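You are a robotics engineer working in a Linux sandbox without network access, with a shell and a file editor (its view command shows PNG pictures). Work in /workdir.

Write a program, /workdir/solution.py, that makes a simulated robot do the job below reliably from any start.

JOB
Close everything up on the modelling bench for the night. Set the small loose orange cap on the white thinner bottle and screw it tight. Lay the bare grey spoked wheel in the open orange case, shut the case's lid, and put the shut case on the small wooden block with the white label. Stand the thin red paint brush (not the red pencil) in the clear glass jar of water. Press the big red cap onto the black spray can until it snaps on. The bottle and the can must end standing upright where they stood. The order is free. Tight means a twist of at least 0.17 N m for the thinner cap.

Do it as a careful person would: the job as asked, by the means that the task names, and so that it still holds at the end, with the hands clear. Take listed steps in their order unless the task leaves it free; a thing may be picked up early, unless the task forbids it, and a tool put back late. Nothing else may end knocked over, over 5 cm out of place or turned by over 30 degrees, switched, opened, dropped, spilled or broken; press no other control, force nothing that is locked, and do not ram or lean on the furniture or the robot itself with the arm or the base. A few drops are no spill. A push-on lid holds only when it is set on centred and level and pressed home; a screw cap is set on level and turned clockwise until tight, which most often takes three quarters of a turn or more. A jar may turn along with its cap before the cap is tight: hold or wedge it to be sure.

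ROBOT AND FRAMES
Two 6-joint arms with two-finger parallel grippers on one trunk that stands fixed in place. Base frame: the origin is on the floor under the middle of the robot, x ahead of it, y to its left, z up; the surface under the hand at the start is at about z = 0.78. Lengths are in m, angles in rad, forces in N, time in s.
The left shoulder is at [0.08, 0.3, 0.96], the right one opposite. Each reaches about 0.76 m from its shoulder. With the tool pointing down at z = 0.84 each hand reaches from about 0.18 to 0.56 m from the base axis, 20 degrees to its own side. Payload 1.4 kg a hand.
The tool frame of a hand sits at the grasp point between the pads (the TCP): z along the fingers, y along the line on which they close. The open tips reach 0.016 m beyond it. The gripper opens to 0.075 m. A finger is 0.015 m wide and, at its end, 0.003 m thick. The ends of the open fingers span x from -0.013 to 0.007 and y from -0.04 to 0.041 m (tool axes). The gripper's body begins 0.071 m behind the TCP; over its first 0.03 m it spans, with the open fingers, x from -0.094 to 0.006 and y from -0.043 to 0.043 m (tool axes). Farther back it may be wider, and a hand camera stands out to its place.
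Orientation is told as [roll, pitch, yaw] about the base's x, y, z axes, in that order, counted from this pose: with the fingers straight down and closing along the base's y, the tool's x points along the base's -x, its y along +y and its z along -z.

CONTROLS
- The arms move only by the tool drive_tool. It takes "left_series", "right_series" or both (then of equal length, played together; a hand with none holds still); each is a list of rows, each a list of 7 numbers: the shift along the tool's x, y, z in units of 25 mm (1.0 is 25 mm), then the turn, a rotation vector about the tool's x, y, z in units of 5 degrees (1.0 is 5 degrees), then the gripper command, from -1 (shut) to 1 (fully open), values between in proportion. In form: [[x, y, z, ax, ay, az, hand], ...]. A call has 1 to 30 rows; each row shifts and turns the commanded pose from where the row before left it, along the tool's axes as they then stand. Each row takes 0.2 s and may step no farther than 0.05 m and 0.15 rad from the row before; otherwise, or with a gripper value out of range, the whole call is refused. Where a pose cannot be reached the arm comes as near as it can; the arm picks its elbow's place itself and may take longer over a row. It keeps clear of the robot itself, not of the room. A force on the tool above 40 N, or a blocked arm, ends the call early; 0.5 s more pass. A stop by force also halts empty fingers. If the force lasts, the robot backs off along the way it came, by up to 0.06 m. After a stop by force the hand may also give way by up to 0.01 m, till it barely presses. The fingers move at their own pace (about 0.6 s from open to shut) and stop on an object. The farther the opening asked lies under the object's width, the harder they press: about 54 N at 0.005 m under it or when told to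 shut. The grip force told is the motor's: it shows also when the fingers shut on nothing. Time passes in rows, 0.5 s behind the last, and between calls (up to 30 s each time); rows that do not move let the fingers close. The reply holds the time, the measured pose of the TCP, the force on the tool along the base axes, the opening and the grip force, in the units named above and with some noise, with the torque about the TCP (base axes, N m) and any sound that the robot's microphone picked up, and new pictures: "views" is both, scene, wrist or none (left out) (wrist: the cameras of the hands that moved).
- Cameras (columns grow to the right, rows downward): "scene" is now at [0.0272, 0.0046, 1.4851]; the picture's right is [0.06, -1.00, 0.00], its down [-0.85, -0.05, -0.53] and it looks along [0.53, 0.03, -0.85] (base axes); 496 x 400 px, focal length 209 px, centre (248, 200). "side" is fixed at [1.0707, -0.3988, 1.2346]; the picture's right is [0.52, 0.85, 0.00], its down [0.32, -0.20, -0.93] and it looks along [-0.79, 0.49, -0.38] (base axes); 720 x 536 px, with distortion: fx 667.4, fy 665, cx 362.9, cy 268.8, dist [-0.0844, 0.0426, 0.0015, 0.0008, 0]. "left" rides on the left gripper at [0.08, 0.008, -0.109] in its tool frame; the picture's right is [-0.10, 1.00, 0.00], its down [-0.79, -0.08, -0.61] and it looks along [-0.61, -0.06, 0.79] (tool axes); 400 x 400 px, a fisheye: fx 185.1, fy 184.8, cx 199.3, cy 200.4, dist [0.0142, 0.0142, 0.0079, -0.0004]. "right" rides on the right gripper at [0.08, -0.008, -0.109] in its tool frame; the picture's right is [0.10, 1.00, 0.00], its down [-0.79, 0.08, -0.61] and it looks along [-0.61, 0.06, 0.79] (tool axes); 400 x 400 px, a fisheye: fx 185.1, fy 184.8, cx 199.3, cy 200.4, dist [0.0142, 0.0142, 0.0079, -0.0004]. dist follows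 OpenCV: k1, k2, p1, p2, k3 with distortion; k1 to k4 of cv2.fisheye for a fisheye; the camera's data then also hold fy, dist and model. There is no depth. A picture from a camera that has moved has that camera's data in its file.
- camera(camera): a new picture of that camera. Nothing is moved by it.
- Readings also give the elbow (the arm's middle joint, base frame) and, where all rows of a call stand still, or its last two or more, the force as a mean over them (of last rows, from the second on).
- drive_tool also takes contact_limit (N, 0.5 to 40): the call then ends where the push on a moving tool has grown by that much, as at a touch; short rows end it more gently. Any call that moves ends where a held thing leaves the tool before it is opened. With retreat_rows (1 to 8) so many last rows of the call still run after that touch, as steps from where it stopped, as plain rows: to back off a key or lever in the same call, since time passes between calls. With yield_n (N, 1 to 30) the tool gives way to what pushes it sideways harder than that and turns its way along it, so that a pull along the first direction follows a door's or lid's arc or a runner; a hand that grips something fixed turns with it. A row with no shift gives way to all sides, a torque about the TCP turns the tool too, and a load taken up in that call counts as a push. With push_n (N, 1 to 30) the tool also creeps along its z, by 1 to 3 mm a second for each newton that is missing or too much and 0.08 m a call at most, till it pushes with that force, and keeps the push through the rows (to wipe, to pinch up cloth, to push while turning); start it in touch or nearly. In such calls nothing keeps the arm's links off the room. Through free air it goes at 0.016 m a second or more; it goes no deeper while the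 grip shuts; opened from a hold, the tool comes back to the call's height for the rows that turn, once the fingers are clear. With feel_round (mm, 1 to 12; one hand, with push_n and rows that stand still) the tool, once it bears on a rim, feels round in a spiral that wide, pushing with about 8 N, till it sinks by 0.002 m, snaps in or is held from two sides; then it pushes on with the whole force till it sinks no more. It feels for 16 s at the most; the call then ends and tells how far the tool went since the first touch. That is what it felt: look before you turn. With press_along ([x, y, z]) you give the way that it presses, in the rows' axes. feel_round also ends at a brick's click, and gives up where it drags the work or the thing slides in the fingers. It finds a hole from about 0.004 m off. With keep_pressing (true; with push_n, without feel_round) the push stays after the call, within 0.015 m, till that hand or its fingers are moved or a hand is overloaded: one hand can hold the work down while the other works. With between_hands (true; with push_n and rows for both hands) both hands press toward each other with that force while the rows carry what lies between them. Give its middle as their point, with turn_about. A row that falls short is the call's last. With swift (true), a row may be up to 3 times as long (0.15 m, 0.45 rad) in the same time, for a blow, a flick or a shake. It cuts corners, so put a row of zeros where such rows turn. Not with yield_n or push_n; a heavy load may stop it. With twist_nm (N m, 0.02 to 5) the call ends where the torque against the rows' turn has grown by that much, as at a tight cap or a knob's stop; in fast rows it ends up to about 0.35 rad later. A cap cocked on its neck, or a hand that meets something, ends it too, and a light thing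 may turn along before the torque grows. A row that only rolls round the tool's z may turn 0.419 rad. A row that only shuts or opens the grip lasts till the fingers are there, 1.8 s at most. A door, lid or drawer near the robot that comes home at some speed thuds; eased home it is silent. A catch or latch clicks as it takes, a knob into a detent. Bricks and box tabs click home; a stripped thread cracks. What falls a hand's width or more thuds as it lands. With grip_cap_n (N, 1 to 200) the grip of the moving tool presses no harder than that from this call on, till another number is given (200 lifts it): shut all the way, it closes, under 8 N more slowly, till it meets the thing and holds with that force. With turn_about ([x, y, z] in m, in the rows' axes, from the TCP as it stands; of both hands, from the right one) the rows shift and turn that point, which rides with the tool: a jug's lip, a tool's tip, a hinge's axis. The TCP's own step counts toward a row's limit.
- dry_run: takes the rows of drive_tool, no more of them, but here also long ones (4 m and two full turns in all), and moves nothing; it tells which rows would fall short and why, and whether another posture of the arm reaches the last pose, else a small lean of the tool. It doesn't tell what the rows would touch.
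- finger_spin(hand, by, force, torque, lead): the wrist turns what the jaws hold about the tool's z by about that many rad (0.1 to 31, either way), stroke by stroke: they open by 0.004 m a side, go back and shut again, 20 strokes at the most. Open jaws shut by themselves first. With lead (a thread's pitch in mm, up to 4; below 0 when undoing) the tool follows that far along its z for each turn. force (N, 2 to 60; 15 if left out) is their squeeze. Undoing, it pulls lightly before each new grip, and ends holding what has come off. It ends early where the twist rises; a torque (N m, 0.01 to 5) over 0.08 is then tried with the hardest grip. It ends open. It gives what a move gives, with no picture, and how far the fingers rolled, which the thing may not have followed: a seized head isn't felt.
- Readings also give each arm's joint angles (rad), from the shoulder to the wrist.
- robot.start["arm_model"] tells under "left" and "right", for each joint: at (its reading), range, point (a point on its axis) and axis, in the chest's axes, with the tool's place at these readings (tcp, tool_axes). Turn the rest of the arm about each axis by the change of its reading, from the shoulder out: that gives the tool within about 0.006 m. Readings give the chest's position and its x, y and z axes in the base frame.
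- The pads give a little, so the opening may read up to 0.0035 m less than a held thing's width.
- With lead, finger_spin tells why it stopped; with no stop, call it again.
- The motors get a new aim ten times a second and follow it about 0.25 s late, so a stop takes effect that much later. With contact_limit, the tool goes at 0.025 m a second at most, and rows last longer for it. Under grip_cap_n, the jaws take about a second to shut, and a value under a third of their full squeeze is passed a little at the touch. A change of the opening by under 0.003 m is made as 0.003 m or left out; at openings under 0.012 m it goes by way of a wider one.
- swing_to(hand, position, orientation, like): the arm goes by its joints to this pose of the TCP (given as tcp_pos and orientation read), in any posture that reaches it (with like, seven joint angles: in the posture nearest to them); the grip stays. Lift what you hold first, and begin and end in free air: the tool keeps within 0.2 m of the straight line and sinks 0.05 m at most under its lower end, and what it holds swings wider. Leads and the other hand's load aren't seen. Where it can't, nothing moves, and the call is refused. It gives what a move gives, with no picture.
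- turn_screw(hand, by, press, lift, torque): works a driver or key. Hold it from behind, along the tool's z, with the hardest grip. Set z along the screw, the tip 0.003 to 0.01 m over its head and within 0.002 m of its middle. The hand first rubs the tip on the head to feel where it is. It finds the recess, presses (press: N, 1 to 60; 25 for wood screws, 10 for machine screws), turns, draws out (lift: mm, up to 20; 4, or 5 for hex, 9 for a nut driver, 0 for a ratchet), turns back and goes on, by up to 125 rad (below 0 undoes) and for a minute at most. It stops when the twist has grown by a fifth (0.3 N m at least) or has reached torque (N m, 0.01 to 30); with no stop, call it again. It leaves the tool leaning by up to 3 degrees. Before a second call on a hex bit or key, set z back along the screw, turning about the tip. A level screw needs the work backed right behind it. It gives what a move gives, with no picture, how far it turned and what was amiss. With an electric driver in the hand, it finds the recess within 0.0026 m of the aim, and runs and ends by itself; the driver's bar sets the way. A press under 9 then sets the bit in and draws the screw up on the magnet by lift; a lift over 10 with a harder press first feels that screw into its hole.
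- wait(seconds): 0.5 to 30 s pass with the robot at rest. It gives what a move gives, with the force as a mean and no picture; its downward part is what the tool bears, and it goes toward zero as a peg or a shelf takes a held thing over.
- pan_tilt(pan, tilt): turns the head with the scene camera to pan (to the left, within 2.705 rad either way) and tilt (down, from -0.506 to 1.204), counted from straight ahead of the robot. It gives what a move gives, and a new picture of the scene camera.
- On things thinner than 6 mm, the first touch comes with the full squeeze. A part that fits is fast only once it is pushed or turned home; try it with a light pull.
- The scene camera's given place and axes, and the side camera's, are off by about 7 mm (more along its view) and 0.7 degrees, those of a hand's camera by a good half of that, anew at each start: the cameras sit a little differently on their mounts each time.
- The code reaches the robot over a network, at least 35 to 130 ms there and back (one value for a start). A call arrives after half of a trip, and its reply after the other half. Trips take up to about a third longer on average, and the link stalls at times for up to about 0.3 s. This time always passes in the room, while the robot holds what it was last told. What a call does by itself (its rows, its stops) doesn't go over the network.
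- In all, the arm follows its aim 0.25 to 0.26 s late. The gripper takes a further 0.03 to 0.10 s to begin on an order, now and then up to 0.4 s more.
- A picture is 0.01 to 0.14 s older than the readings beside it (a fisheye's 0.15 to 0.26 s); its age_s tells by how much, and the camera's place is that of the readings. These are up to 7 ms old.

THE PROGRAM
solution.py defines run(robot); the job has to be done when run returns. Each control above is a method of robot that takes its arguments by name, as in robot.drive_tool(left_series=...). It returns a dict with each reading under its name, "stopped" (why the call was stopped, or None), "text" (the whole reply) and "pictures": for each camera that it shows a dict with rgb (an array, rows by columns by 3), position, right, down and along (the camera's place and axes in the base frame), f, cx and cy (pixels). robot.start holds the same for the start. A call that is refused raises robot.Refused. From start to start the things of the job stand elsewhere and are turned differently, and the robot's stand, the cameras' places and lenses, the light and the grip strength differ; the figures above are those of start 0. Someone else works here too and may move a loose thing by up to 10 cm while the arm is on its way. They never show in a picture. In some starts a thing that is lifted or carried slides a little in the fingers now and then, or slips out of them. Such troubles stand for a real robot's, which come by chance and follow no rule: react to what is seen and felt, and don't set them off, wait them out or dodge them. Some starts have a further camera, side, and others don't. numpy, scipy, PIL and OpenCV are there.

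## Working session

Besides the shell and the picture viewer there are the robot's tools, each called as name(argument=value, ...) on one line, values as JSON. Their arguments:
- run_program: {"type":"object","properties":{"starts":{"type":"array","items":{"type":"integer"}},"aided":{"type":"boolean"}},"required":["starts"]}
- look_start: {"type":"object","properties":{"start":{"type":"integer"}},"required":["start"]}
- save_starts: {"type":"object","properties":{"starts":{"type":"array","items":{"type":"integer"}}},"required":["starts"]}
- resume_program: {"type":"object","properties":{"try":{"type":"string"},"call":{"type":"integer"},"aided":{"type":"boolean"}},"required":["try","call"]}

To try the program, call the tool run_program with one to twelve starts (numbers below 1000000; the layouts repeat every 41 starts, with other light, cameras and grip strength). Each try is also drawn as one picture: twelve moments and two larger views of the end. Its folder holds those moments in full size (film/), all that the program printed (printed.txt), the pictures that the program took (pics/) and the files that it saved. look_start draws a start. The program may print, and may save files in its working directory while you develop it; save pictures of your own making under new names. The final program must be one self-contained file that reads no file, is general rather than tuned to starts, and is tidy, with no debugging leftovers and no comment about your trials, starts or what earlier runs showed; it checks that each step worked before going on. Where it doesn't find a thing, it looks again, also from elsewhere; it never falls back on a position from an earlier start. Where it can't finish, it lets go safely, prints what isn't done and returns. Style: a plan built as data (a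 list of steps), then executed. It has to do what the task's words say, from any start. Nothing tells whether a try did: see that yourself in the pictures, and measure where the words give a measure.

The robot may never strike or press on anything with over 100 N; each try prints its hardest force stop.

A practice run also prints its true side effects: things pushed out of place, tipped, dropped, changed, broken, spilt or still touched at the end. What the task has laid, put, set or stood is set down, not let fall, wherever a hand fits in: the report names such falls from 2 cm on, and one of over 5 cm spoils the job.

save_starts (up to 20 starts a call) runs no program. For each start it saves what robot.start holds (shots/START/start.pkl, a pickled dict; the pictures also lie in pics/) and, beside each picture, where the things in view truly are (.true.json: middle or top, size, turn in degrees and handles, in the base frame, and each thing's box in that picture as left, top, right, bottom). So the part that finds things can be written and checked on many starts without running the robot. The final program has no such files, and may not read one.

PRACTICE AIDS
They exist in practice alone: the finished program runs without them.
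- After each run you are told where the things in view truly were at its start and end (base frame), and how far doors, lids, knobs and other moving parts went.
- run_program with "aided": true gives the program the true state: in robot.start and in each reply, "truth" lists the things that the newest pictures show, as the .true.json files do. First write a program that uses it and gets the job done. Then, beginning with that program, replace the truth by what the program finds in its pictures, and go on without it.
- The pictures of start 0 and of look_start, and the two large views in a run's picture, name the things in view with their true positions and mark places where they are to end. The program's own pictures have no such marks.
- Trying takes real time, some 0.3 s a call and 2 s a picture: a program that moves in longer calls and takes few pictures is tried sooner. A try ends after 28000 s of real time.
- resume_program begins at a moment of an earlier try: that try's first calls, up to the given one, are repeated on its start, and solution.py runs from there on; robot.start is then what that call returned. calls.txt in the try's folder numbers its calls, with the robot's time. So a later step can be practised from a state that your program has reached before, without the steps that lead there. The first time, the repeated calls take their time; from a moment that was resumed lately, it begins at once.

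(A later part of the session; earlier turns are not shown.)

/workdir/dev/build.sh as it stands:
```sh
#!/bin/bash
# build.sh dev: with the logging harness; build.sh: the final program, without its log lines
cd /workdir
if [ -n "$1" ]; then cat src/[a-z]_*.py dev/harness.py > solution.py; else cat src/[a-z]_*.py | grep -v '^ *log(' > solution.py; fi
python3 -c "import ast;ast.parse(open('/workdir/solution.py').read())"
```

```bash
cd /workdir && cat src/f_plan.py dev/harness.py dev/t69.py dev/t17.py; cat src/c_things.py
```

```text
# ---------------------------------------------------------------- the plan

def placed(name):
    return lambda things: things[name].base is not None


def fast(name):
    return lambda things: things[name].fast


def thinner_closed(things):
    return things["orange cap"].fast and things["bottle"].home is None


# What is to be done, by which action, the things that must be known for it, what must be so before it, and what is so after it.
Step = collections.namedtuple("Step", "what action things needs done")

PLAN = [
    Step("set the orange cap on the bottle", set_thinner_cap, ("orange cap", "bottle"), None, placed("orange cap")),
    Step("lay the wheel in the case", lay_wheel, ("wheel", "case"), None, placed("wheel")),
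    Step("shut the case", shut_case, ("case",), placed("wheel"), fast("wheel")),
    Step("put the case on the block", put_case, ("case", "block"), fast("wheel"), placed("case")),
    Step("screw the orange cap tight", screw_thinner_cap, ("bottle",), placed("orange cap"), thinner_closed),
    Step("press the red cap onto the can", cap_can, ("red cap", "can"), None, fast("red cap")),
    Step("stand the brush in the jar", stand_brush, ("jar",), None, fast("brush")),
]
ATTEMPTS = 5


def withdraw(rig, hand):
    """Move the hand a little way off whatever it is at, upward or back along the fingers, wherever there is most room."""
    poses = [shifted(hand.pose @ frame([0, 0, -back]), UP * rise) for rise, back in ((0.05, 0), (0.04, 0.03), (0.02, 0.04), (0.02, 0))]
    goals = [q for q in hand.joints_for(np.array(poses)) if hand.arm.slack(q) > 0] + [hand.raised(hand.read_joints, 0.08)]
    ways = np.linspace(hand.read_joints, goals, 5)[1:]
    room = np.minimum(rig.clearances(hand, ways, hand.width, hand.cargo, floor=BENCH - 0.03), 0.01).sum((0, 2))
    rig.drive({hand: hand.paced([goals[np.argmax(room - 0.001 * np.arange(len(goals)))]], 0.012)}, free=True)


def put_back(rig, hand):
    """Set the held thing down where it lay, or on a free spot near there. With no other way, the arm goes back as it came."""
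    thing = hand.load
    poses, costs = spots_around(rig, hand.source[:3, 3])
    carry = Carry(thing, [], hand.held_width + 0.015, lambda: column(np.concatenate([hand.source[None], poses]), 0.03),
                  costs=np.r_[0, costs + 0.5], width=hand.held_width)
    carry.hand = hand
    try:
        _, carry.way = carry.best_goal(rig, hand, inverse(hand.hold))
        if carry.way is None:
            raise NoWay("no place for the " + thing.name)
        rig.travel(hand, carry.tool(carry.goal(-1)))
    except NoWay:
        carry.way = 0
        rig.drive({hand: hand.paced([hand.read_joints, *hand.trail[::-1]])})
    carry.set_down(rig)
    release(rig, hand, carry.opening, 0.03)


def clear_hands(rig):
    """After trouble: put down what is held, let go, and take both hands out of the way."""
    for _ in range(4):
        for hand in rig.hands[::-1]:
            with contextlib.suppress(Trouble, rig.robot.Refused):
                if hand.load or not hand.parked:
                    rig.stay(hand, 2)
                    if not hand.load:
                        rig.grip(hand, max(hand.opening, hand.width + 0.015))
                    withdraw(rig, hand)
                    if hand.load:
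                        put_back(rig, hand)
                    rig.park(hand)


def run(robot):
    rig, attempts = Rig(robot), collections.Counter()
    rig.take_stock(rig.survey())
    rig.front = min([0.45] + [thing.place[0] for thing in rig.things.values() if thing.T is not None])
    while True:
        open_steps = [step for step in PLAN if not step.done(rig.things)]
        ready = [step for step in open_steps if attempts[step] < ATTEMPTS and (not step.needs or step.needs(rig.things))]
        if not ready:
            break
        step = min(ready, key=lambda step: attempts[step] // 2)
        attempts[step] += 1
        try:
            log('=====', step.what)
            check(not any(hand.load for hand in rig.hands), "the hands are not free")
            for name in step.things:
                check(rig.things[name].T is not None, "the %s is not to be seen" % name)
            step.action(rig)
            for hand in rig.hands:
                rig.park(hand)
        except (Trouble, robot.Refused) as trouble:
            print("Trouble in the step to %s: %s" % (step.what, trouble))
            log('TROUBLE', trouble)
            clear_hands(rig)
            with contextlib.suppress(Trouble, robot.Refused):
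                rig.take_stock(rig.tour())
    for step in open_steps:
        print("Not done:", step.what)


# ================================================================ DEV HARNESS
import pickle, time, os, re, sys
np.set_printoptions(precision=2, suppress=True, linewidth=200)
LOGF = None; ROBOT = None
def log(*a, **k):
    print(*a, file=LOGF, flush=True, **k)
class Proxy:
    def __init__(s, robot):
        global LOGF, ROBOT
        LOGF = open('log.txt', 'w'); ROBOT = s
        s.r = robot; s.start = robot.start; s.Refused = robot.Refused; s.n = s.stocks = 0; s.truth = {}; s.last = robot.start
        s.note(robot.start); s.pk = open('calls.pkl', 'wb'); s.tag = ''
        pickle.dump(('start', {}, robot.start, ''), s.pk)
    def note(s, r):
        for t in r.get('truth', []) or []: s.truth[t['name']] = t
    def __getattr__(s, name):
        f = getattr(s.r, name)
        def call(**k):
            s.n += 1
            r = f(**k); s.note(r)
            hs = [h for h in HANDS if h + '_series' in k or k.get('hand') == h]
            txt = ' '.join('%s n%d p%s F%s w%.1f g%.0f' % (h[0], len(k.get(h + '_series', [])), np.round(np.array(r[h + '_tcp_pos']) * 1e3).astype(int), np.round(r.get(h + '_mean force', r[h + '_force'])).astype(int), r[h + '_width'] * 1e3, r[h + '_finger_force']) for h in hs)
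            extra = ' '.join(str(b)[:90] for a, b in r.items() if 'reach' in a or a == 'heard')
            log('  #%d t%.0f %s' % (s.n, r.get('t', 0), name if name != 'drive_tool' else ''), txt, 'STOP ' + re.sub(r'stopped in | hand|the commanded pose is now the measured one', '', str(r['stopped'])) if r.get('stopped') else '', extra, 'pic' * bool(r.get('pictures')))
            pickle.dump((name, k, r, s.tag), s.pk); s.pk.flush()
            if s.n > 560: raise RuntimeError('too many calls')
            return r
        return call
NAMES = {'bottle': 'thinner bottle', 'orange cap': 'thinner cap', 'can': 'spray can', 'red cap': 'lid', 'wheel': 'grey spoked wheel', 'case': 'orange parts case', 'block': 'wooden display base', 'jar': 'rinsing jar', 'brush': 'red paint brush'}
def err(t):
    d = ROBOT.truth.get(NAMES[t.name])
    if t.T is None: return '%s NONE' % t.name
    if d is None: return '%s at %s' % (t.name, (t.place * 1e3).round().astype(int))
    mid = {'case': 0.024, 'jar': 0.078, 'brush': 0.005}.get(t.name, t.points[:, 2].max()) / 2
    e = (t.place + mid * t.T[:3, 2] - d['centre']) * 1e3
    yaw = '' if t.round else ' yaw%.0f' % np.degrees(wrap(np.arctan2(t.T[1, 0], t.T[0, 0]) - np.radians(d['yaw'])))
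    return '%s e%s%s tilt%.0f/%s' % (t.name, e.round().astype(int), yaw, np.degrees(np.arccos(min(t.T[2, 2], 1))), d.get('tilt'))
FITS = []
_fit = Fit.__init__
def fit_init(self, *a, **k):
    _fit(self, *a, **k); FITS.append(self)
Fit.__init__ = fit_init
def state(rig):
    return dict(things={n: (t.T, t.base.name if t.base else None) for n, t in rig.things.items()}, lid=rig.things['lid'].angle,
                hands=[(h.load.name, h.hold, h.first_hold) if h.load else None for h in rig.hands])
def logged(name):
    f = getattr(Rig, name)
    def g(rig, a, view):
        t = a.load if name == 'follow_load' else a
        FITS.clear(); before = t.T; st = state(rig)
        pickle.dump(('follow', dict(thing=t.name, n=ROBOT.n, side=view.hand.side), st, name), ROBOT.pk)
        try:
            return f(rig, a, view)
        finally:
            log('      =', 'held' * (name != 'follow'), err(t), 'sup', *['%.2f/%d' % (x.support, x.length) for x in FITS[:1] + sorted(FITS[1:], key=lambda x: -x.support)[:1]], 'moved %.0f' % (gap(before, t.T)[0] * 1e3) if gap(before, t.T)[0] > 0.006 else '')
    setattr(Rig, name, g)
logged('follow'); logged('follow_load')
_stock, _survey, _run = Rig.take_stock, Rig.survey, run
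def take_stock(rig, views):
    pickle.dump(('follow', dict(thing='STOCK', n=ROBOT.n, side='scene', count=len(views)), state(rig), 'stock'), ROBOT.pk)
    t0 = time.process_time(); _stock(rig, views)
    log('STOCK %d views %.0fs' % (len(views), time.process_time() - t0), *[re.sub(r' tilt0/0| +', ' ', err(t)) + 'ON' * bool(t.base) + '(%.2f)' % WORTH.get(t.name, 0) for t in rig.things.values() if t.looks], 'lid open' * bool(rig.things['lid'].angle), sep='|')
    ROBOT.stocks += 1
    if ROBOT.stocks > 4: raise RuntimeError('too many troubles')
_locate = Rig.locate; WORTH = {}
def locate(rig, thing, last, views):
    fit = _locate(rig, thing, last, views); WORTH[thing.name] = fit.worth / thing.plain; return fit
Rig.locate = locate
def survey(rig):
    ROBOT.tag = 'survey'; v = _survey(rig); ROBOT.tag = ''
    pickle.dump(dict({h.side: (h.zero, h.base, h.mount, h.balance) for h in rig.hands}, head=rig.head_mount, head_balance=rig.head_balance), open('cal.pkl', 'wb'))
    return v
Rig.take_stock, Rig.survey = take_stock, survey
def run(robot):
    try:
        _run(Proxy(robot))
    except Exception:
        import traceback; log('CRASH', traceback.format_exc()[-900:]); print('crash')
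    log('END cpu %.0f' % time.process_time())
exec(open('/workdir/dev/lib.py').read())
class Stop(Exception): pass
def halt(*a,**k): raise Stop
Rig.park=halt; Rig.travel=halt
keep=[]
_c=Carry.choose
def choose(self,rig):
    c=_c(self,rig); keep.append((c,self)); return c
Carry.choose=choose
for s,seed in eval(sys.argv[1]):
    rig=fake_rig(s); th=rig.things; rng=np.random.default_rng(s+1000*seed)
    for t in th.values():
        if t.looks: t.T=shifted(t.T,rng.normal([-.002,0,-.001],[.002,.002,.001]))
    for h in rig.hands:
        h.zero=np.radians(rng.uniform(-1,1,6)*[.3,.3,.3,3.5,2,2.7]); h.base=h.arm.forward(h.rest)[:3,3]-h.arm.forward(h.rest+h.zero)[:3,3]
    th['orange cap'].T=shifted(th['bottle'].T,UP*0.108); th['lid'].shut(); th['wheel'].T=None
    try: put_case(rig)
    except (Stop,Trouble): pass
    c,k=keep[-1]; print(s,seed,'cost %.1f'%c,'case',th['case'].place*1e3,'yaw %.0f'%np.degrees(np.arctan2(th['case'].T[1,0],th['case'].T[0,0])),'block',th['block'].place*1e3)
    if c==np.inf: continue
    h=k.hand; names=['floor','other','trunk']+[t.name for t in th.values() if t.T is not None and t.name!='case']
    q=h.joints_for(column(th['case'].T@k.G,HOVER)); r=rig.clearances(h,q,OPEN,None,(th['case'],),BENCH-.03).min(0)
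    print('  pick',h.side,np.degrees(q[0]).round(),{n:round(x*1e3) for n,x in zip(names,r) if x<0.025})
    q=h.joints_for(k.ways()[:,k.way]@k.G); r=rig.clearances(h,q,.072,apply(inverse(k.G),th['case'].outline),(th['case'],),BENCH-.03).min(0)
    print('  put',k.way,np.degrees(q[0]).round(),'slack %.2f'%h.arm.slack(q).min(),{n:round(x*1e3) for n,x in zip(names,r) if x<0.025})
exec(open('/workdir/dev/lib.py').read())
class Stop(Exception): pass
out=[]
def log(*a): out.append(' '.join(str(x) for x in a))
def halt(*a,**k): raise Stop
Rig.park=halt; Rig.travel=halt
t0=time.time()
for s in eval(sys.argv[1]):
    rig=fake_rig(s); th=rig.things; o=[]; rng=np.random.default_rng(s+1000*int(sys.argv[2]))
    for t in th.values():
        if t.looks: t.T=shifted(t.T,rng.normal([-.002,0,-.001],[.002,.002,.001]))
    for h in rig.hands:
        h.zero=np.radians(rng.uniform(-1,1,6)*[.3,.3,.3,3.5,2,2.7]); h.base=h.arm.forward(h.rest)[:3,3]-h.arm.forward(h.rest+h.zero)[:3,3]
    for f in (set_thinner_cap,lay_wheel,shut_case,put_case,cap_can,stand_brush,screw_thinner_cap):
        out.clear()
        try: f(rig)
        except Stop:
            w=out[-1].split()
            if f is screw_thinner_cap: o.append(w[2][:3]+'*'*('0.01' in out[-1])); continue
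            k=[i for i,x in enumerate(w) if x in HANDS][0]; o.append('%s%.1f'%(w[k][0],float(w[k-1]))+'*'*(f in (lay_wheel,stand_brush) and len(out)!=2))
        except Trouble: o.append('NONE')
        except ValueError: o.append('?')
        if f is set_thinner_cap: th['orange cap'].T=shifted(th['bottle'].T,UP*0.108)
        if f is lay_wheel: th['wheel'].T=shifted(th['case'].T,UP*.002)
        if f is shut_case: th['lid'].shut(); th['wheel'].T=None
        if f is put_case: th['case'].T=shifted(th['block'].T,UP*0.018)
        if f is cap_can: th['red cap'].T=shifted(th['can'].T,UP*0.148)
    if 'NONE' in o or any(float(x.strip('lr*'))>2.2 or '*' in x[2:] and x is not o[-1] for x in o): print(s,*o,flush=True)
print(time.time()-t0)


# ---------------------------------------------------------------- the things

class Convex:
    """The convex hull of some points, of one colour, with marks along its edges."""

    def __init__(self, points, colour=None):
        self.points, self.colour = points, colour
        self.hull = ConvexHull(points)
        self.faces = np.unique(self.hull.equations.round(5), axis=0)

    def distance(self, p):
        return (p @ self.faces[:, :3].T + self.faces[:, 3]).max(-1)

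    def edges(self):
        """For each mark: its place, the stretch of edge that it stands for, and the normals of the faces that meet there."""
        marks, normals = [], self.hull.equations[:, :3]
        for i, neighbours in enumerate(self.hull.neighbors):
            for k, j in enumerate(neighbours):
                if i < j and normals[i] @ normals[j] < 0.9999:
                    a, b = self.points[np.delete(self.hull.simplices[i], k)]
                    count = int(np.linalg.norm(b - a) / 0.003) + 1
                    marks += [(a + (b - a) * (n + 0.5) / count, (b - a) / count, normals[i], normals[j]) for n in range(count)]
        return np.swapaxes(marks, 0, 1)

    def hides(self, eye, points):
        """Whether it lies between the eye and each point."""
        start, end = (p @ self.faces[:, :3].T + self.faces[:, 3] + 0.0003 for p in (eye, points))
        crossing = start / np.where(start == end, 1e-12, start - end)
        enters = np.where(start > end, crossing, 0).max(-1)
        leaves = np.where(start < end, crossing, 1).min(-1)
        return np.maximum(enters, 0) < np.minimum(leaves, 1)


class Round(Convex):
    """A turned shape, from its outline of (radius, height) in millimetres."""

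    def __init__(self, colour, *outline):
        self.outline = np.array(outline) / 1000
        angles = np.linspace(0, 2 * np.pi, 36, endpoint=False)
        super().__init__(np.array([(r * np.cos(a), r * np.sin(a), z) for r, z in self.outline for a in angles]), colour)

    def distance(self, p):
        r, z = np.hypot(p[..., 0], p[..., 1]), p[..., 2]
        normals = unit(np.diff(self.outline, axis=0))[:, ::-1] * [1, -1]
        side = np.max([(r - a[0]) * n[0] + (z - a[1]) * n[1] for a, n in zip(self.outline, normals)], 0)
        return np.maximum(side, np.maximum(self.outline[0, 1] - z, z - self.outline[-1, 1]))


def box(colour, low, high, T=np.eye(4)):
    """A box from two corners in millimetres, placed by T."""
    low, high = np.array(low) / 1000, np.array(high) / 1000
    return Convex(apply(T, box_edges((high - low) / 2) + (low + high) / 2), colour)


def rod(colour, *outline):
    """A thin thing that lies along x, from its outline of (x, radius) in millimetres."""
    xs = np.r_[np.arange(outline[0][0], outline[-1][0], 12), outline[-1][0]]
    radii = np.interp(xs, *np.transpose(outline))
    return Convex(np.array([(x, r * np.cos(a), 2.5 + r * np.sin(a)) for x, r in zip(xs, radii) for a in np.arange(9) * np.pi / 4.5]) / 1000, colour)


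def box_edges(half, spacing=0.012):
    corners = box_corners(-half, half)
    return np.concatenate([np.linspace(a, b, int(np.linalg.norm(a - b) / spacing) + 2)
                           for k, a in enumerate(corners) for b in corners[k + 1:] if (a != b).sum() == 1])


HINGE = np.array([0.0, 0.034, 0.024])


def lid_frame(angle):
    """The case's lid in the case's frame: the origin on the hinge, the free edge toward -y."""
    return frame(HINGE, spin(0, -angle))


def lid_parts(T=np.eye(4)):
    return [box("orange", (-45, -66.5, 0), (45, 0, 2.5), T), box("orange", (-12, -73, 0), (12, -66, 2.5), T)]


class Thing:
    """A thing of the job. T is its pose, with the origin in the middle of its foot; None while it is not known."""

    def __init__(self, name, parts, levels, plain, width=0.0):
        self.name, self.parts, self.width = name, parts, width
        self.plain = plain                    # how much of its outline commonly shows
        self.base = None                      # what it has been put on or in
        self.fast = False                     # whether it has been made fast there
        self.levels = levels                  # heights in millimetres at which it is sought
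        self.looks = self.bulk = parts        # its shape as it shows from near, and from afar
        self.round = isinstance(parts[0], Round)
        self.home = None                      # where it has to be brought back to
        self.T = None

    @property
    def place(self):
        return self.T[:3, 3]

    @property
    def points(self):
        return np.concatenate([part.points for part in self.parts])

    @property
    def outline(self):
        """Few points that mark out all of it."""
        return np.concatenate([part.points[::1 + len(part.points) // 30] for part in self.bulk])

    def gripped(self, width):
        """How it looks between the fingers: a thin cap gives."""
        give = (width + 0.001) / np.ptp(self.points[:, 1])
        return [Convex(part.points * [1, give, 1], part.colour) for part in self.looks] if self.round and 0.85 < give < 0.98 else self.looks

    def distance(self, points):
        local = (points - self.place) @ self.T[:3, :3]
        return np.min([part.distance(local) for part in self.parts], 0)


class Lid(Thing):
    """The case's lid while it stands open. Once shut, it counts as a part of the case."""

    def __init__(self, case):
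        self.name, self.parts, self.looks, self.base, self.fast = "lid", lid_parts(), [], case, False
        self.open()

    @property
    def T(self):
        return self.base.T @ lid_frame(self.angle) if self.angle and self.base.T is not None else None

    def open(self):
        self.angle, self.base.levels = np.radians(100), (12, 23, 78)
        walls = [((-45, -32.5, 0), (45, -29, 24)), ((-45, 29, 0), (45, 32.5, 24)), ((-45, -32.5, 0), (-41, 32.5, 24)),
                 ((41, -32.5, 0), (45, 32.5, 24)), ((-45, -32.5, 0), (45, 32.5, 2))]
        self.base.parts = [box("orange", (-45, -32.5, 0), (45, 32.5, 24))]
        self.base.bulk = self.base.parts + lid_parts(lid_frame(self.angle))
        self.base.looks = [box("orange", *wall) for wall in walls] + lid_parts(lid_frame(self.angle))

    def shut(self):
        self.angle, self.base.levels = 0.0, (12, 25)
        self.base.parts = self.base.looks = self.base.bulk = [box("orange", (-45, -32.5, 0), (45, 32.5, 26.5)), lid_parts(lid_frame(0))[1]]


def job_things():
    case = Thing("case", [box("orange", (-45, -32.5, 0), (45, 32.5, 24))], (), 0.62, 0.064)
    bottle = [Round("dull", (20, 0), (22, 4), (22, 84), (10.5, 103)), Round("dull", (10, 103), (10, 115.5))]
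    can = [Round("dull", (29, 0), (31.5, 6), (31.5, 14)), Round("dull", (31.5, 14), (31.5, 147.5)),
           Round("dull", (31, 147.5), (26, 155), (20.5, 162), (13.5, 167)), Round("dull", (8, 167), (8, 179))]
    jar = Thing("jar", [Round(None, (33, 0), (33, 65), (30, 78))], (8, 22, 36), 0.45)
    jar.looks = jar.bulk = [Round("olive", (31, 4), (31, 37))]          # of the jar, only the water shows
    wheel = Thing("wheel", [Round("grey", (24.7, 0.5), (27, 3.5), (27.7, 7), (27, 10.5), (24.7, 13), (21, 14))], (8,), 0.92, 0.055)
    wheel.looks = [Round("grey", (25.4, 3.9), (27, 4.8), (28, 7.3), (27, 9.8), (25.4, 10.7))]           # its rim
    return {thing.name: thing for thing in (
        Thing("red cap", [Round("red", (32.6, 0), (32.1, 46), (31, 49), (28.5, 51))], (12, 45), 0.85, 0.060),
        case, Lid(case),
        Thing("can", can, (12, 78, 110, 145), 0.42),
        Thing("orange cap", [Round("orange", (12.7, 0), (12.7, 14))], (12,), 0.78, 0.025),
        wheel,
        Thing("bottle", bottle, (12, 45, 78, 110), 0.45, 0.043),
        Thing("block", [box("pale", (-50, -70, 0), (50, 70, 18))], (17,), 0.4),
        Thing("brush", [rod("red", (-85, 1.3), (0, 2.3), (55, 2.3)), rod("grey", (55, 2.2), (78, 1.5), (86, 0.6))], (2.5,), 0.52, 0.0032),
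        jar)}


# What each thing is to go on, how high its foot then is over that thing's, and how far off its middle it may be.
SEATS = {"orange cap": ("bottle", 0.107, 0.008), "red cap": ("can", 0.148, 0.010),
         "wheel": ("case", 0.002, 0.018), "case": ("block", 0.018, 0.025)}


def trunk_distance(points):
    """How far points are from the robot's own beam and shoulders, with the margin that it keeps to them."""
    x, y, z = np.moveaxis(points, -1, 0)
    return np.minimum(np.maximum(x - 0.165, z - 0.875), np.maximum(np.hypot(x - 0.06, np.abs(y) - 0.3) - 0.07, z - 1.03))
```

```bash
cd /workdir && timeout 550 python3 dev/t69.py "[(15,s) for s in range(1,11)]" 2>&1 | cut -c1-220
```

```text
15 1 cost 7.3 case [238.24 107.52 779.14] yaw 57 block [406.36  23.85 781.13]
  pick left [-39.   9. 138.  27.  18.  81.] {'trunk': 4, 'can': 15}
  put 63 [-44.  31. 101.  29. -15. -41.] slack 0.60 {'can': 20, 'block': 0}
15 2 cost 10.3 case [234.54 109.16 779.07] yaw 57 block [406.45  21.73 777.3 ]
  pick left [-38.   8. 140.  27.  20.  83.] {'trunk': 1, 'can': 16}
  put 63 [-44.  31. 103.  28. -13. -40.] slack 0.61 {'can': 23, 'block': 0}
15 3 cost 5.0 case [237.66 109.22 778.35] yaw 57 block [409.2   25.1  778.28]
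  pick left [-35.  12. 136.  32.  22.  89.] {'trunk': 7, 'can': 12}
  put 63 [-41.  33. 100.  32. -11. -35.] slack 0.59 {'can': 22, 'block': 0}
15 4 cost 5.0 case [237.46 108.31 778.1 ] yaw 57 block [403.14  24.24 780.68]
  pick left [-36.  11. 137.  31.  21.  88.] {'trunk': 6, 'can': 13}
  put 33 [ -45.   46.   76.   62.  -18. -100.] slack 0.31 {'can': 9, 'block': 0}
15 5 cost 4.6 case [235.56 107.68 779.18] yaw 57 block [404.92  27.16 779.75]
  pick left [-35.  11. 136.  33.  21.  86.] {'trunk': 8, 'can': 16}
  put 33 [ -44.   47.   76.   63.  -18. -103.] slack 0.27 {'can': 10, 'block': 0}
15 6 cost 4.5 case [234.6  107.27 778.7 ] yaw 57 block [405.54  27.34 780.27]
  pick left [-37.  13. 135.  32.  18.  84.] {'trunk': 9, 'can': 17}
  put 33 [ -44.   49.   72.   65.  -22. -103.] slack 0.26 {'can': 10, 'block': 0}
15 7 cost 4.7 case [231.61 107.7  778.56] yaw 57 block [405.63  24.9  779.83]
  pick left [-36.  13. 135.  34.  19.  87.] {'trunk': 7, 'can': 19}
  put 33 [ -44.   50.   70.   67.  -21. -101.] slack 0.24 {'can': 11, 'block': 0}
15 8 cost 4.7 case [236.32 109.19 779.83] yaw 57 block [400.36  22.45 779.03]
  pick left [-35.  11. 137.  32.  21.  87.] {'trunk': 8, 'can': 14}
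  put 33 [ -45.   47.   76.   62.  -18. -103.] slack 0.27 {'can': 9, 'block': 0}
15 9 cost 4.9 case [238.45 106.54 778.76] yaw 57 block [403.77  23.67 777.68]
  pick left [-37.  10. 138.  29.  21.  85.] {'trunk': 6, 'can': 13}
  put 33 [ -46.   45.   78.   59.  -19. -103.] slack 0.26 {'can': 11, 'block': 0}
15 10 cost 3.9 case [238.3  108.39 779.51] yaw 57 block [406.94  22.24 777.61]
  pick left [-35.  13. 134.  34.  19.  86.] {'trunk': 12, 'can': 16}
  put 33 [ -44.   50.   70.   66.  -21. -103.] slack 0.25 {'can': 11, 'block': 0}
```

```bash
cd /workdir && dev/build.sh dev
```

```text
(no output)
```

run_program(starts=[74,80,72,97,129,118,101,111,83,86,87,89], aided=true)

```text
start 74: the program ran to its end; ended at 538 s after 305 calls; force stops 0; side effects: none; picture: runs/031_start74/film.png
truly, at the start (base frame, m): thinner bottle middle [0.484, -0.144, 0.838], turned -156.0 degrees; grey spoked wheel middle [0.376, -0.266, 0.787], turned 169.0 degrees; parts case top [0.312, -0.114, 0.782], turned -75.0 degrees; parts case lid middle [0.352, -0.103, 0.839], turned to 100.0 degrees (shut 0.0, open 115.0); orange parts case middle [0.312, -0.114, 0.792], turned -75.0 degrees; wooden display base middle [0.477, 0.005, 0.789], turned 178.0 degrees; red paint brush middle [0.326, 0.248, 0.783], turned -98.0 degrees; rinsing jar middle [0.632, 0.068, 0.822], turned -20.0 degrees; spray can middle [0.42, 0.146, 0.869], turned -98.0 degrees; lid middle [0.5, 0.26, 0.806], turned -90.0 degrees; thinner cap middle [0.46, -0.22, 0.787], turned -90.0 degrees; timer dial middle [0.575, -0.335, 0.828], turned to 0.0 degrees (shut 0.0, open 355.0); kitchen timer middle [0.575, -0.335, 0.797], turned -90.0 degrees; black computer mouse middle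 [0.63, -0.219, 0.801], turned -87.0 degrees; steel parts dish middle [0.595, -0.455, 0.801], turned -90.0 degrees; right mouse button middle [0.656, -0.235, 0.81], turned to -0.0 degrees (shut 0.0, open 2.0)
truly, at the end (base frame, m): thinner bottle middle [0.486, -0.144, 0.838], turned -159.0 degrees; grey spoked wheel middle [0.475, 0.004, 0.805], turned 67.0 degrees; parts case top [0.477, 0.006, 0.798], turned 178.0 degrees; parts case lid middle [0.478, 0.007, 0.822], turned to -0.0 degrees (shut 0.0, open 115.0); orange parts case middle [0.477, 0.006, 0.808], turned 178.0 degrees; wooden display base middle [0.477, 0.005, 0.789], turned 178.0 degrees; red paint brush middle [0.651, 0.061, 0.856], turned 160.0 degrees; rinsing jar middle [0.632, 0.068, 0.822], turned -20.0 degrees; spray can middle [0.42, 0.146, 0.869], turned -97.0 degrees; instruction sheet middle [0.36, -0.62, 0.78], its own corners [[0.267, -0.775, 0.78], [0.474, -0.76, 0.78], [0.453, -0.465, 0.78], [0.246, -0.48, 0.781]], 100% lying open; tweezer leg middle [0.537, -0.659, 0.784], turned to -0.0 degrees (shut 0.0, open 6.0); steel tweezers middle [0.543, -0.667, 0.784], turned -90.0 degrees; wooden stirrer middle [0.557, 0.605, 0.781], turned -88.0 degrees; yellow paint brush middle [0.592, 0.591, 0.782], turned -96.0 degrees; pencil middle [0.6, -0.575, 0.784], turned -2.0 degrees; steel parts dish middle [0.595, -0.455, 0.801], turned -90.0 degrees
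truly, parts that move: parts case lid turns from 0 (shut) to 115 (open) degrees: 100 at the start, -0 to 100.3 on the way, -0 at the end; timer dial turns from 0 (shut) to 355 (open) degrees: 0 at the start, 0 to 0 on the way, 0 at the end; right mouse button turns from 0 (shut) to 2 (open) degrees: -0 at the start, -0 to -0 on the way, -0 at the end; left mouse button turns from 0 (shut) to 2 (open) degrees: -0 at the start, -0 to -0 on the way, -0 at the end; tweezer leg turns from 0 (shut) to 6 (open) degrees: -0 at the start, -0 to -0 on the way, -0 at the end; scroll wheel turns from 0 (shut) to 360 (open) degrees: 0 at the start, 0 to 0 on the way, 0 at the end; nipper handle turns from 0 (shut) to 18 (open) degrees: -0 at the start, -0 to -0 on the way, -0 at the end; lamp head turns from -25 (shut) to 45 (open) degrees: 0 at the start, 0 to 0 on the way, 0 at the end

start 80: the program ran to its end; ended at 465 s after 249 calls; force stops 0; side effects: none; picture: runs/031_start80/film.png
truly, at the start (base frame, m): thinner bottle middle [0.486, -0.174, 0.838], turned 105.0 degrees; grey spoked wheel middle [0.356, -0.326, 0.787], turned -76.0 degrees; parts case top [0.374, 0.021, 0.782], turned 106.0 degrees; parts case lid middle [0.334, 0.009, 0.839], turned to 100.0 degrees (shut 0.0, open 115.0); orange parts case middle [0.374, 0.021, 0.792], turned 106.0 degrees; wooden display base middle [0.573, 0.022, 0.79], turned -104.0 degrees; red paint brush middle [0.327, 0.213, 0.783], turned 123.0 degrees; rinsing jar middle [0.66, 0.15, 0.822], turned -90.0 degrees; spray can middle [0.44, 0.149, 0.869], turned 3.0 degrees; thinner cap middle [0.51, -0.27, 0.787], turned -90.0 degrees; lid middle [0.55, 0.21, 0.806], turned -90.0 degrees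; timer dial middle [0.625, -0.385, 0.828], turned to 0.0 degrees (shut 0.0, open 355.0); kitchen timer middle [0.625, -0.385, 0.797], turned -90.0 degrees; black computer mouse middle [0.68, -0.269, 0.801], turned -87.0 degrees; right mouse button middle [0.706, -0.285, 0.81], turned to -0.0 degrees (shut 0.0, open 2.0); left mouse button middle [0.703, -0.25, 0.81], turned to -0.0 degrees (shut 0.0, open 2.0)
truly, at the end (base frame, m): thinner bottle middle [0.484, -0.178, 0.838], turned 105.0 degrees; grey spoked wheel middle [0.576, 0.022, 0.808], turned -159.0 degrees; parts case top [0.575, 0.023, 0.801], turned -3.0 degrees; parts case lid middle [0.575, 0.022, 0.824], turned to -0.0 degrees (shut 0.0, open 115.0); orange parts case middle [0.575, 0.023, 0.811], turned -3.0 degrees; wooden display base middle [0.573, 0.022, 0.79], turned -104.0 degrees; red paint brush middle [0.671, 0.133, 0.857], turned 130.0 degrees; rinsing jar middle [0.66, 0.15, 0.822], turned -90.0 degrees; spray can middle [0.44, 0.149, 0.869], turned 3.0 degrees; instruction sheet middle [0.41, -0.67, 0.78], its own corners [[0.317, -0.825, 0.78], [0.524, -0.81, 0.78], [0.503, -0.515, 0.78], [0.296, -0.53, 0.781]], 100% lying open; wooden stirrer middle [0.607, 0.555, 0.781], turned -88.0 degrees; tweezer leg middle [0.587, -0.709, 0.784], turned to -0.0 degrees (shut 0.0, open 6.0)
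truly, parts that move: parts case lid turns from 0 (shut) to 115 (open) degrees: 100 at the start, -0 to 100 on the way, -0 at the end; timer dial turns from 0 (shut) to 355 (open) degrees: 0 at the start, 0 to 0 on the way, 0 at the end; right mouse button turns from 0 (shut) to 2 (open) degrees: -0 at the start, -0 to -0 on the way, -0 at the end; left mouse button turns from 0 (shut) to 2 (open) degrees: -0 at the start, -0 to -0 on the way, -0 at the end; scroll wheel turns from 0 (shut) to 360 (open) degrees: 0 at the start, 0 to 0 on the way, 0 at the end; tweezer leg turns from 0 (shut) to 6 (open) degrees: -0 at the start, -0 to -0 on the way, -0 at the end; lamp head turns from -25 (shut) to 45 (open) degrees: 0 at the start, 0 to 0 on the way, 0 at the end

start 72: the program ran to its end; ended at 544 s after 282 calls; force stops 0; side effects: none; picture: runs/031_start72/film.png
truly, at the start (base frame, m): thinner bottle middle [0.438, -0.226, 0.838], turned 133.0 degrees; grey spoked wheel middle [0.364, -0.1, 0.787], turned 106.0 degrees; parts case top [0.563, 0.067, 0.782], turned 76.0 degrees; parts case lid middle [0.523, 0.077, 0.839], turned to 100.0 degrees (shut 0.0, open 115.0); orange parts case middle [0.563, 0.067, 0.792], turned 76.0 degrees; wooden display base middle [0.606, -0.083, 0.789], turned -6.0 degrees; red paint brush middle [0.36, 0.192, 0.783], turned -62.0 degrees; rinsing jar middle [0.726, 0.141, 0.822], turned 168.0 degrees; spray can middle [0.575, 0.17, 0.869], turned -90.0 degrees; thinner cap middle [0.56, -0.22, 0.787], turned -90.0 degrees; lid middle [0.6, 0.26, 0.806], turned -90.0 degrees; timer dial middle [0.675, -0.335, 0.828], turned to 0.0 degrees (shut 0.0, open 355.0); kitchen timer middle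 [0.675, -0.335, 0.797], turned -90.0 degrees; instruction sheet middle [0.46, -0.62, 0.78], its own corners [[0.367, -0.775, 0.78], [0.574, -0.76, 0.78], [0.553, -0.465, 0.78], [0.346, -0.48, 0.781]], 100% lying open; steel parts dish middle [0.695, -0.455, 0.801], turned -90.0 degrees; black computer mouse middle [0.73, -0.219, 0.801], turned -87.0 degrees
truly, at the end (base frame, m): thinner bottle middle [0.439, -0.225, 0.838], turned 133.0 degrees; grey spoked wheel middle [0.612, -0.083, 0.805], turned 59.0 degrees; parts case top [0.611, -0.084, 0.798], turned -6.0 degrees; parts case lid middle [0.611, -0.085, 0.822], turned to -0.0 degrees (shut 0.0, open 115.0); orange parts case middle [0.611, -0.084, 0.808], turned -6.0 degrees; wooden display base middle [0.606, -0.083, 0.789], turned -6.0 degrees; red paint brush middle [0.725, 0.162, 0.856], turned -85.0 degrees; rinsing jar middle [0.726, 0.141, 0.822], turned 168.0 degrees; spray can middle [0.576, 0.17, 0.869], turned -90.0 degrees; instruction sheet middle [0.46, -0.62, 0.78], its own corners [[0.367, -0.775, 0.78], [0.574, -0.76, 0.78], [0.553, -0.465, 0.78], [0.346, -0.48, 0.781]], 100% lying open; thinner cap middle [0.439, -0.225, 0.892], turned 70.0 degrees
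truly, parts that move: parts case lid turns from 0 (shut) to 115 (open) degrees: 100 at the start, -0 to 100.2 on the way, -0 at the end; timer dial turns from 0 (shut) to 355 (open) degrees: 0 at the start, 0 to 0 on the way, 0 at the end; right mouse button turns from 0 (shut) to 2 (open) degrees: -0 at the start, -0 to -0 on the way, -0 at the end; left mouse button turns from 0 (shut) to 2 (open) degrees: -0 at the start, -0 to -0 on the way, -0 at the end; scroll wheel turns from 0 (shut) to 360 (open) degrees: 0 at the start, 0 to 0 on the way, 0 at the end; lamp head turns from -25 (shut) to 45 (open) degrees: 0 at the start, 0 to 0 on the way, 0 at the end

start 97: the program ran to its end; ended at 465 s after 242 calls; force stops 0; side effects: none; picture: runs/031_start97/film.png
truly, at the start (base frame, m): thinner bottle middle [0.394, -0.104, 0.838], turned -180.0 degrees; grey spoked wheel middle [0.259, -0.25, 0.787], turned -101.0 degrees; parts case top [0.238, 0.108, 0.782], turned 57.0 degrees; parts case lid middle [0.203, 0.13, 0.839], turned to 100.0 degrees (shut 0.0, open 115.0); orange parts case middle [0.238, 0.108, 0.792], turned 57.0 degrees; wooden display base middle [0.407, 0.025, 0.789], turned -94.0 degrees; red paint brush middle [0.315, 0.298, 0.783], turned 71.0 degrees; rinsing jar middle [0.589, 0.072, 0.822], turned 32.0 degrees; spray can middle [0.377, 0.158, 0.869], turned -104.0 degrees; lid middle [0.45, 0.26, 0.806], turned -90.0 degrees; thinner cap middle [0.41, -0.22, 0.787], turned -90.0 degrees; timer dial middle [0.525, -0.335, 0.828], turned to 0.0 degrees (shut 0.0, open 355.0); kitchen timer middle [0.525, -0.335, 0.797], turned -90.0 degrees; black computer mouse middle [0.58, -0.219, 0.801], turned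 -87.0 degrees; right mouse button middle [0.606, -0.235, 0.81], turned to -0.0 degrees (shut 0.0, open 2.0); steel parts dish middle [0.545, -0.455, 0.801], turned -90.0 degrees
truly, at the end (base frame, m): thinner bottle middle [0.4, -0.105, 0.838], turned 179.0 degrees; grey spoked wheel middle [0.411, 0.034, 0.806], turned 24.0 degrees; parts case top [0.411, 0.032, 0.799], turned -134.0 degrees; parts case lid middle [0.411, 0.033, 0.822], turned to -0.0 degrees (shut 0.0, open 115.0); orange parts case middle [0.412, 0.032, 0.809], turned -134.0 degrees; wooden display base middle [0.407, 0.025, 0.789], turned -94.0 degrees; red paint brush middle [0.595, 0.052, 0.856], turned 108.0 degrees; rinsing jar middle [0.589, 0.072, 0.822], turned 33.0 degrees; spray can middle [0.377, 0.159, 0.869], turned -103.0 degrees; instruction sheet middle [0.31, -0.62, 0.78], its own corners [[0.217, -0.775, 0.78], [0.424, -0.76, 0.78], [0.403, -0.465, 0.78], [0.196, -0.48, 0.781]], 100% lying open; tweezer leg middle [0.487, -0.659, 0.784], turned to -0.0 degrees (shut 0.0, open 6.0); steel tweezers middle [0.493, -0.667, 0.784], turned -90.0 degrees; wooden stirrer middle [0.507, 0.605, 0.781], turned -88.0 degrees; yellow paint brush middle [0.542, 0.591, 0.782], turned -96.0 degrees; pencil middle [0.55, -0.575, 0.784], turned -2.0 degrees; steel parts dish middle [0.545, -0.455, 0.801], turned -90.0 degrees
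truly, parts that move: parts case lid turns from 0 (shut) to 115 (open) degrees: 100 at the start, -0 to 100 on the way, -0 at the end; timer dial turns from 0 (shut) to 355 (open) degrees: 0 at the start, 0 to 0 on the way, 0 at the end; right mouse button turns from 0 (shut) to 2 (open) degrees: -0 at the start, -0 to -0 on the way, -0 at the end; left mouse button turns from 0 (shut) to 2 (open) degrees: -0 at the start, -0 to -0 on the way, -0 at the end; scroll wheel turns from 0 (shut) to 360 (open) degrees: 0 at the start, 0 to 0 on the way, 0 at the end; tweezer leg turns from 0 (shut) to 6 (open) degrees: -0 at the start, -0 to -0 on the way, -0 at the end; lamp head turns from -25 (shut) to 45 (open) degrees: 0 at the start, 0 to 0 on the way, 0 at the end

start 129: the program ran to its end; ended at 489 s after 264 calls; force stops 0; side effects: none; picture: runs/031_start129/film.png
truly, at the start (base frame, m): thinner bottle middle [0.408, -0.1, 0.838], turned 137.0 degrees; grey spoked wheel middle [0.282, -0.145, 0.787], turned -119.0 degrees; parts case top [0.376, 0.034, 0.782], turned 88.0 degrees; parts case lid middle [0.335, 0.036, 0.839], turned to 100.0 degrees (shut 0.0, open 115.0); orange parts case middle [0.376, 0.034, 0.792], turned 88.0 degrees; wooden display base middle [0.525, -0.04, 0.789], turned 0.0 degrees; red paint brush middle [0.313, 0.273, 0.783], turned -164.0 degrees; rinsing jar middle [0.63, 0.039, 0.822], turned 19.0 degrees; spray can middle [0.461, 0.081, 0.869], turned -91.0 degrees; thinner cap middle [0.46, -0.27, 0.787], turned -90.0 degrees; lid middle [0.5, 0.21, 0.806], turned -90.0 degrees; timer dial middle [0.575, -0.385, 0.828], turned to 0.0 degrees (shut 0.0, open 355.0); kitchen timer middle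 [0.575, -0.385, 0.797], turned -90.0 degrees; black computer mouse middle [0.63, -0.269, 0.801], turned -87.0 degrees; right mouse button middle [0.656, -0.285, 0.81], turned to -0.0 degrees (shut 0.0, open 2.0); left mouse button middle [0.653, -0.25, 0.81], turned to -0.0 degrees (shut 0.0, open 2.0)
truly, at the end (base frame, m): thinner bottle middle [0.41, -0.106, 0.838], turned 136.0 degrees; grey spoked wheel middle [0.53, -0.037, 0.805], turned -135.0 degrees; parts case top [0.529, -0.039, 0.798], turned 180.0 degrees; parts case lid middle [0.529, -0.037, 0.822], turned to -0.0 degrees (shut 0.0, open 115.0); orange parts case middle [0.529, -0.039, 0.808], turned 180.0 degrees; wooden display base middle [0.525, -0.04, 0.789], turned 0.0 degrees; red paint brush middle [0.641, 0.021, 0.856], turned 121.0 degrees; rinsing jar middle [0.63, 0.039, 0.822], turned 19.0 degrees; spray can middle [0.461, 0.081, 0.869], turned -91.0 degrees; instruction sheet middle [0.36, -0.67, 0.78], its own corners [[0.267, -0.825, 0.78], [0.474, -0.81, 0.78], [0.453, -0.515, 0.78], [0.246, -0.53, 0.781]], 100% lying open; wooden stirrer middle [0.557, 0.555, 0.781], turned -88.0 degrees; tweezer leg middle [0.537, -0.709, 0.784], turned to -0.0 degrees (shut 0.0, open 6.0); steel tweezers middle [0.543, -0.717, 0.784], turned -90.0 degrees; yellow paint brush middle [0.592, 0.541, 0.782], turned -96.0 degrees; steel parts dish middle [0.595, -0.505, 0.801], turned -90.0 degrees; pencil middle [0.6, -0.625, 0.784], turned -2.0 degrees
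truly, parts that move: parts case lid turns from 0 (shut) to 115 (open) degrees: 100 at the start, -0 to 100.9 on the way, -0 at the end; timer dial turns from 0 (shut) to 355 (open) degrees: 0 at the start, 0 to 0 on the way, 0 at the end; right mouse button turns from 0 (shut) to 2 (open) degrees: -0 at the start, -0 to -0 on the way, -0 at the end; left mouse button turns from 0 (shut) to 2 (open) degrees: -0 at the start, -0 to -0 on the way, -0 at the end; tweezer leg turns from 0 (shut) to 6 (open) degrees: -0 at the start, -0 to -0 on the way, -0 at the end; scroll wheel turns from 0 (shut) to 360 (open) degrees: 0 at the start, 0 to 0 on the way, 0 at the end; lamp head turns from -25 (shut) to 45 (open) degrees: 0 at the start, 0 to 0 on the way, 0 at the end

start 118: the program ran to its end; ended at 492 s after 282 calls; force stops 0; side effects: none; picture: runs/031_start118/film.png
truly, at the start (base frame, m): thinner bottle middle [0.539, -0.21, 0.838], turned -143.0 degrees; grey spoked wheel middle [0.429, -0.3, 0.787], turned 134.0 degrees; parts case top [0.323, -0.072, 0.782], turned 27.0 degrees; parts case lid middle [0.304, -0.035, 0.839], turned to 100.0 degrees (shut 0.0, open 115.0); orange parts case middle [0.323, -0.072, 0.792], turned 27.0 degrees; wooden display base middle [0.556, -0.088, 0.789], turned -95.0 degrees; red paint brush middle [0.317, 0.123, 0.783], turned -119.0 degrees; rinsing jar middle [0.66, 0.15, 0.822], turned -90.0 degrees; spray can middle [0.46, 0.23, 0.869], turned -178.0 degrees; thinner cap middle [0.51, -0.27, 0.787], turned -90.0 degrees; timer dial middle [0.625, -0.385, 0.828], turned to 0.0 degrees (shut 0.0, open 355.0); kitchen timer middle [0.625, -0.385, 0.797], turned -90.0 degrees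; lid middle [0.55, 0.21, 0.806], turned -90.0 degrees; black computer mouse middle [0.68, -0.269, 0.801], turned -87.0 degrees; right mouse button middle [0.706, -0.285, 0.81], turned to -0.0 degrees (shut 0.0, open 2.0); left mouse button middle [0.703, -0.25, 0.81], turned to -0.0 degrees (shut 0.0, open 2.0)
truly, at the end (base frame, m): thinner bottle middle [0.538, -0.213, 0.838], turned -145.0 degrees; grey spoked wheel middle [0.557, -0.089, 0.806], turned 53.0 degrees; parts case top [0.558, -0.088, 0.799], turned -5.0 degrees; parts case lid middle [0.559, -0.089, 0.822], turned to -0.0 degrees (shut 0.0, open 115.0); orange parts case middle [0.559, -0.088, 0.809], turned -5.0 degrees; wooden display base middle [0.556, -0.088, 0.789], turned -95.0 degrees; red paint brush middle [0.678, 0.16, 0.856], turned -151.0 degrees; rinsing jar middle [0.66, 0.15, 0.822], turned -90.0 degrees; spray can middle [0.46, 0.23, 0.869], turned -178.0 degrees; instruction sheet middle [0.41, -0.67, 0.78], its own corners [[0.317, -0.825, 0.78], [0.524, -0.81, 0.78], [0.503, -0.515, 0.78], [0.296, -0.53, 0.781]], 100% lying open; lid middle [0.46, 0.23, 0.953], turned -133.0 degrees; wooden stirrer middle [0.607, 0.555, 0.781], turned -88.0 degrees; tweezer leg middle [0.587, -0.709, 0.784], turned to -0.0 degrees (shut 0.0, open 6.0)
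truly, parts that move: parts case lid turns from 0 (shut) to 115 (open) degrees: 100 at the start, -0 to 100 on the way, -0 at the end; timer dial turns from 0 (shut) to 355 (open) degrees: 0 at the start, 0 to 0 on the way, 0 at the end; right mouse button turns from 0 (shut) to 2 (open) degrees: -0 at the start, -0 to -0 on the way, -0 at the end; left mouse button turns from 0 (shut) to 2 (open) degrees: -0 at the start, -0 to -0 on the way, -0 at the end; tweezer leg turns from 0 (shut) to 6 (open) degrees: -0 at the start, -0 to -0 on the way, -0 at the end; scroll wheel turns from 0 (shut) to 360 (open) degrees: 0 at the start, 0 to 0 on the way, 0 at the end; lamp head turns from -25 (shut) to 45 (open) degrees: 0 at the start, 0 to 0 on the way, 0 at the end

start 101: the program ran to its end; ended at 495 s after 260 calls; force stops 0; side effects: none; picture: runs/031_start101/film.png
truly, at the start (base frame, m): thinner bottle middle [0.454, -0.167, 0.838], turned 80.0 degrees; grey spoked wheel middle [0.262, -0.251, 0.787], turned 128.0 degrees; parts case top [0.352, -0.055, 0.782], turned -83.0 degrees; parts case lid middle [0.393, -0.05, 0.839], turned to 100.0 degrees (shut 0.0, open 115.0); orange parts case middle [0.352, -0.055, 0.792], turned -83.0 degrees; wooden display base middle [0.484, 0.041, 0.789], turned 96.0 degrees; red paint brush middle [0.382, 0.411, 0.783], turned 59.0 degrees; rinsing jar middle [0.61, 0.2, 0.822], turned -90.0 degrees; spray can middle [0.489, 0.155, 0.869], turned 83.0 degrees; lid middle [0.5, 0.26, 0.806], turned -90.0 degrees; thinner cap middle [0.46, -0.22, 0.787], turned -90.0 degrees; timer dial middle [0.575, -0.335, 0.828], turned to 0.0 degrees (shut 0.0, open 355.0); kitchen timer middle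 [0.575, -0.335, 0.797], turned -90.0 degrees; black computer mouse middle [0.63, -0.219, 0.801], turned -87.0 degrees; steel parts dish middle [0.595, -0.455, 0.801], turned -90.0 degrees; left mouse button middle [0.653, -0.2, 0.81], turned to -0.0 degrees (shut 0.0, open 2.0)
truly, at the end (base frame, m): thinner bottle middle [0.457, -0.168, 0.838], turned 77.0 degrees; grey spoked wheel middle [0.487, 0.044, 0.806], turned 142.0 degrees; parts case top [0.486, 0.042, 0.799], turned 5.0 degrees; parts case lid middle [0.486, 0.041, 0.822], turned to -0.0 degrees (shut 0.0, open 115.0); orange parts case middle [0.486, 0.042, 0.809], turned 5.0 degrees; wooden display base middle [0.484, 0.041, 0.789], turned 96.0 degrees; red paint brush middle [0.628, 0.191, 0.856], turned 158.0 degrees; rinsing jar middle [0.61, 0.2, 0.822], turned -90.0 degrees; spray can middle [0.488, 0.156, 0.869], turned 83.0 degrees; instruction sheet middle [0.36, -0.62, 0.78], its own corners [[0.267, -0.775, 0.78], [0.474, -0.76, 0.78], [0.453, -0.465, 0.78], [0.246, -0.48, 0.781]], 100% lying open; tweezer leg middle [0.537, -0.659, 0.784], turned to -0.0 degrees (shut 0.0, open 6.0); wooden stirrer middle [0.557, 0.605, 0.781], turned -88.0 degrees; steel tweezers middle [0.543, -0.667, 0.784], turned -90.0 degrees; yellow paint brush middle [0.592, 0.591, 0.782], turned -96.0 degrees; pencil middle [0.6, -0.575, 0.784], turned -2.0 degrees; steel parts dish middle [0.595, -0.455, 0.801], turned -90.0 degrees
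truly, parts that move: parts case lid turns from 0 (shut) to 115 (open) degrees: 100 at the start, -0 to 100 on the way, -0 at the end; timer dial turns from 0 (shut) to 355 (open) degrees: 0 at the start, 0 to 0 on the way, 0 at the end; left mouse button turns from 0 (shut) to 2 (open) degrees: -0 at the start, -0 to -0 on the way, -0 at the end; right mouse button turns from 0 (shut) to 2 (open) degrees: -0 at the start, -0 to -0 on the way, -0 at the end; tweezer leg turns from 0 (shut) to 6 (open) degrees: -0 at the start, -0 to -0 on the way, -0 at the end; nipper handle turns from 0 (shut) to 18 (open) degrees: -0 at the start, -0 to -0 on the way, -0 at the end; lamp head turns from -25 (shut) to 45 (open) degrees: 0 at the start, 0 to 0 on the way, 0 at the end

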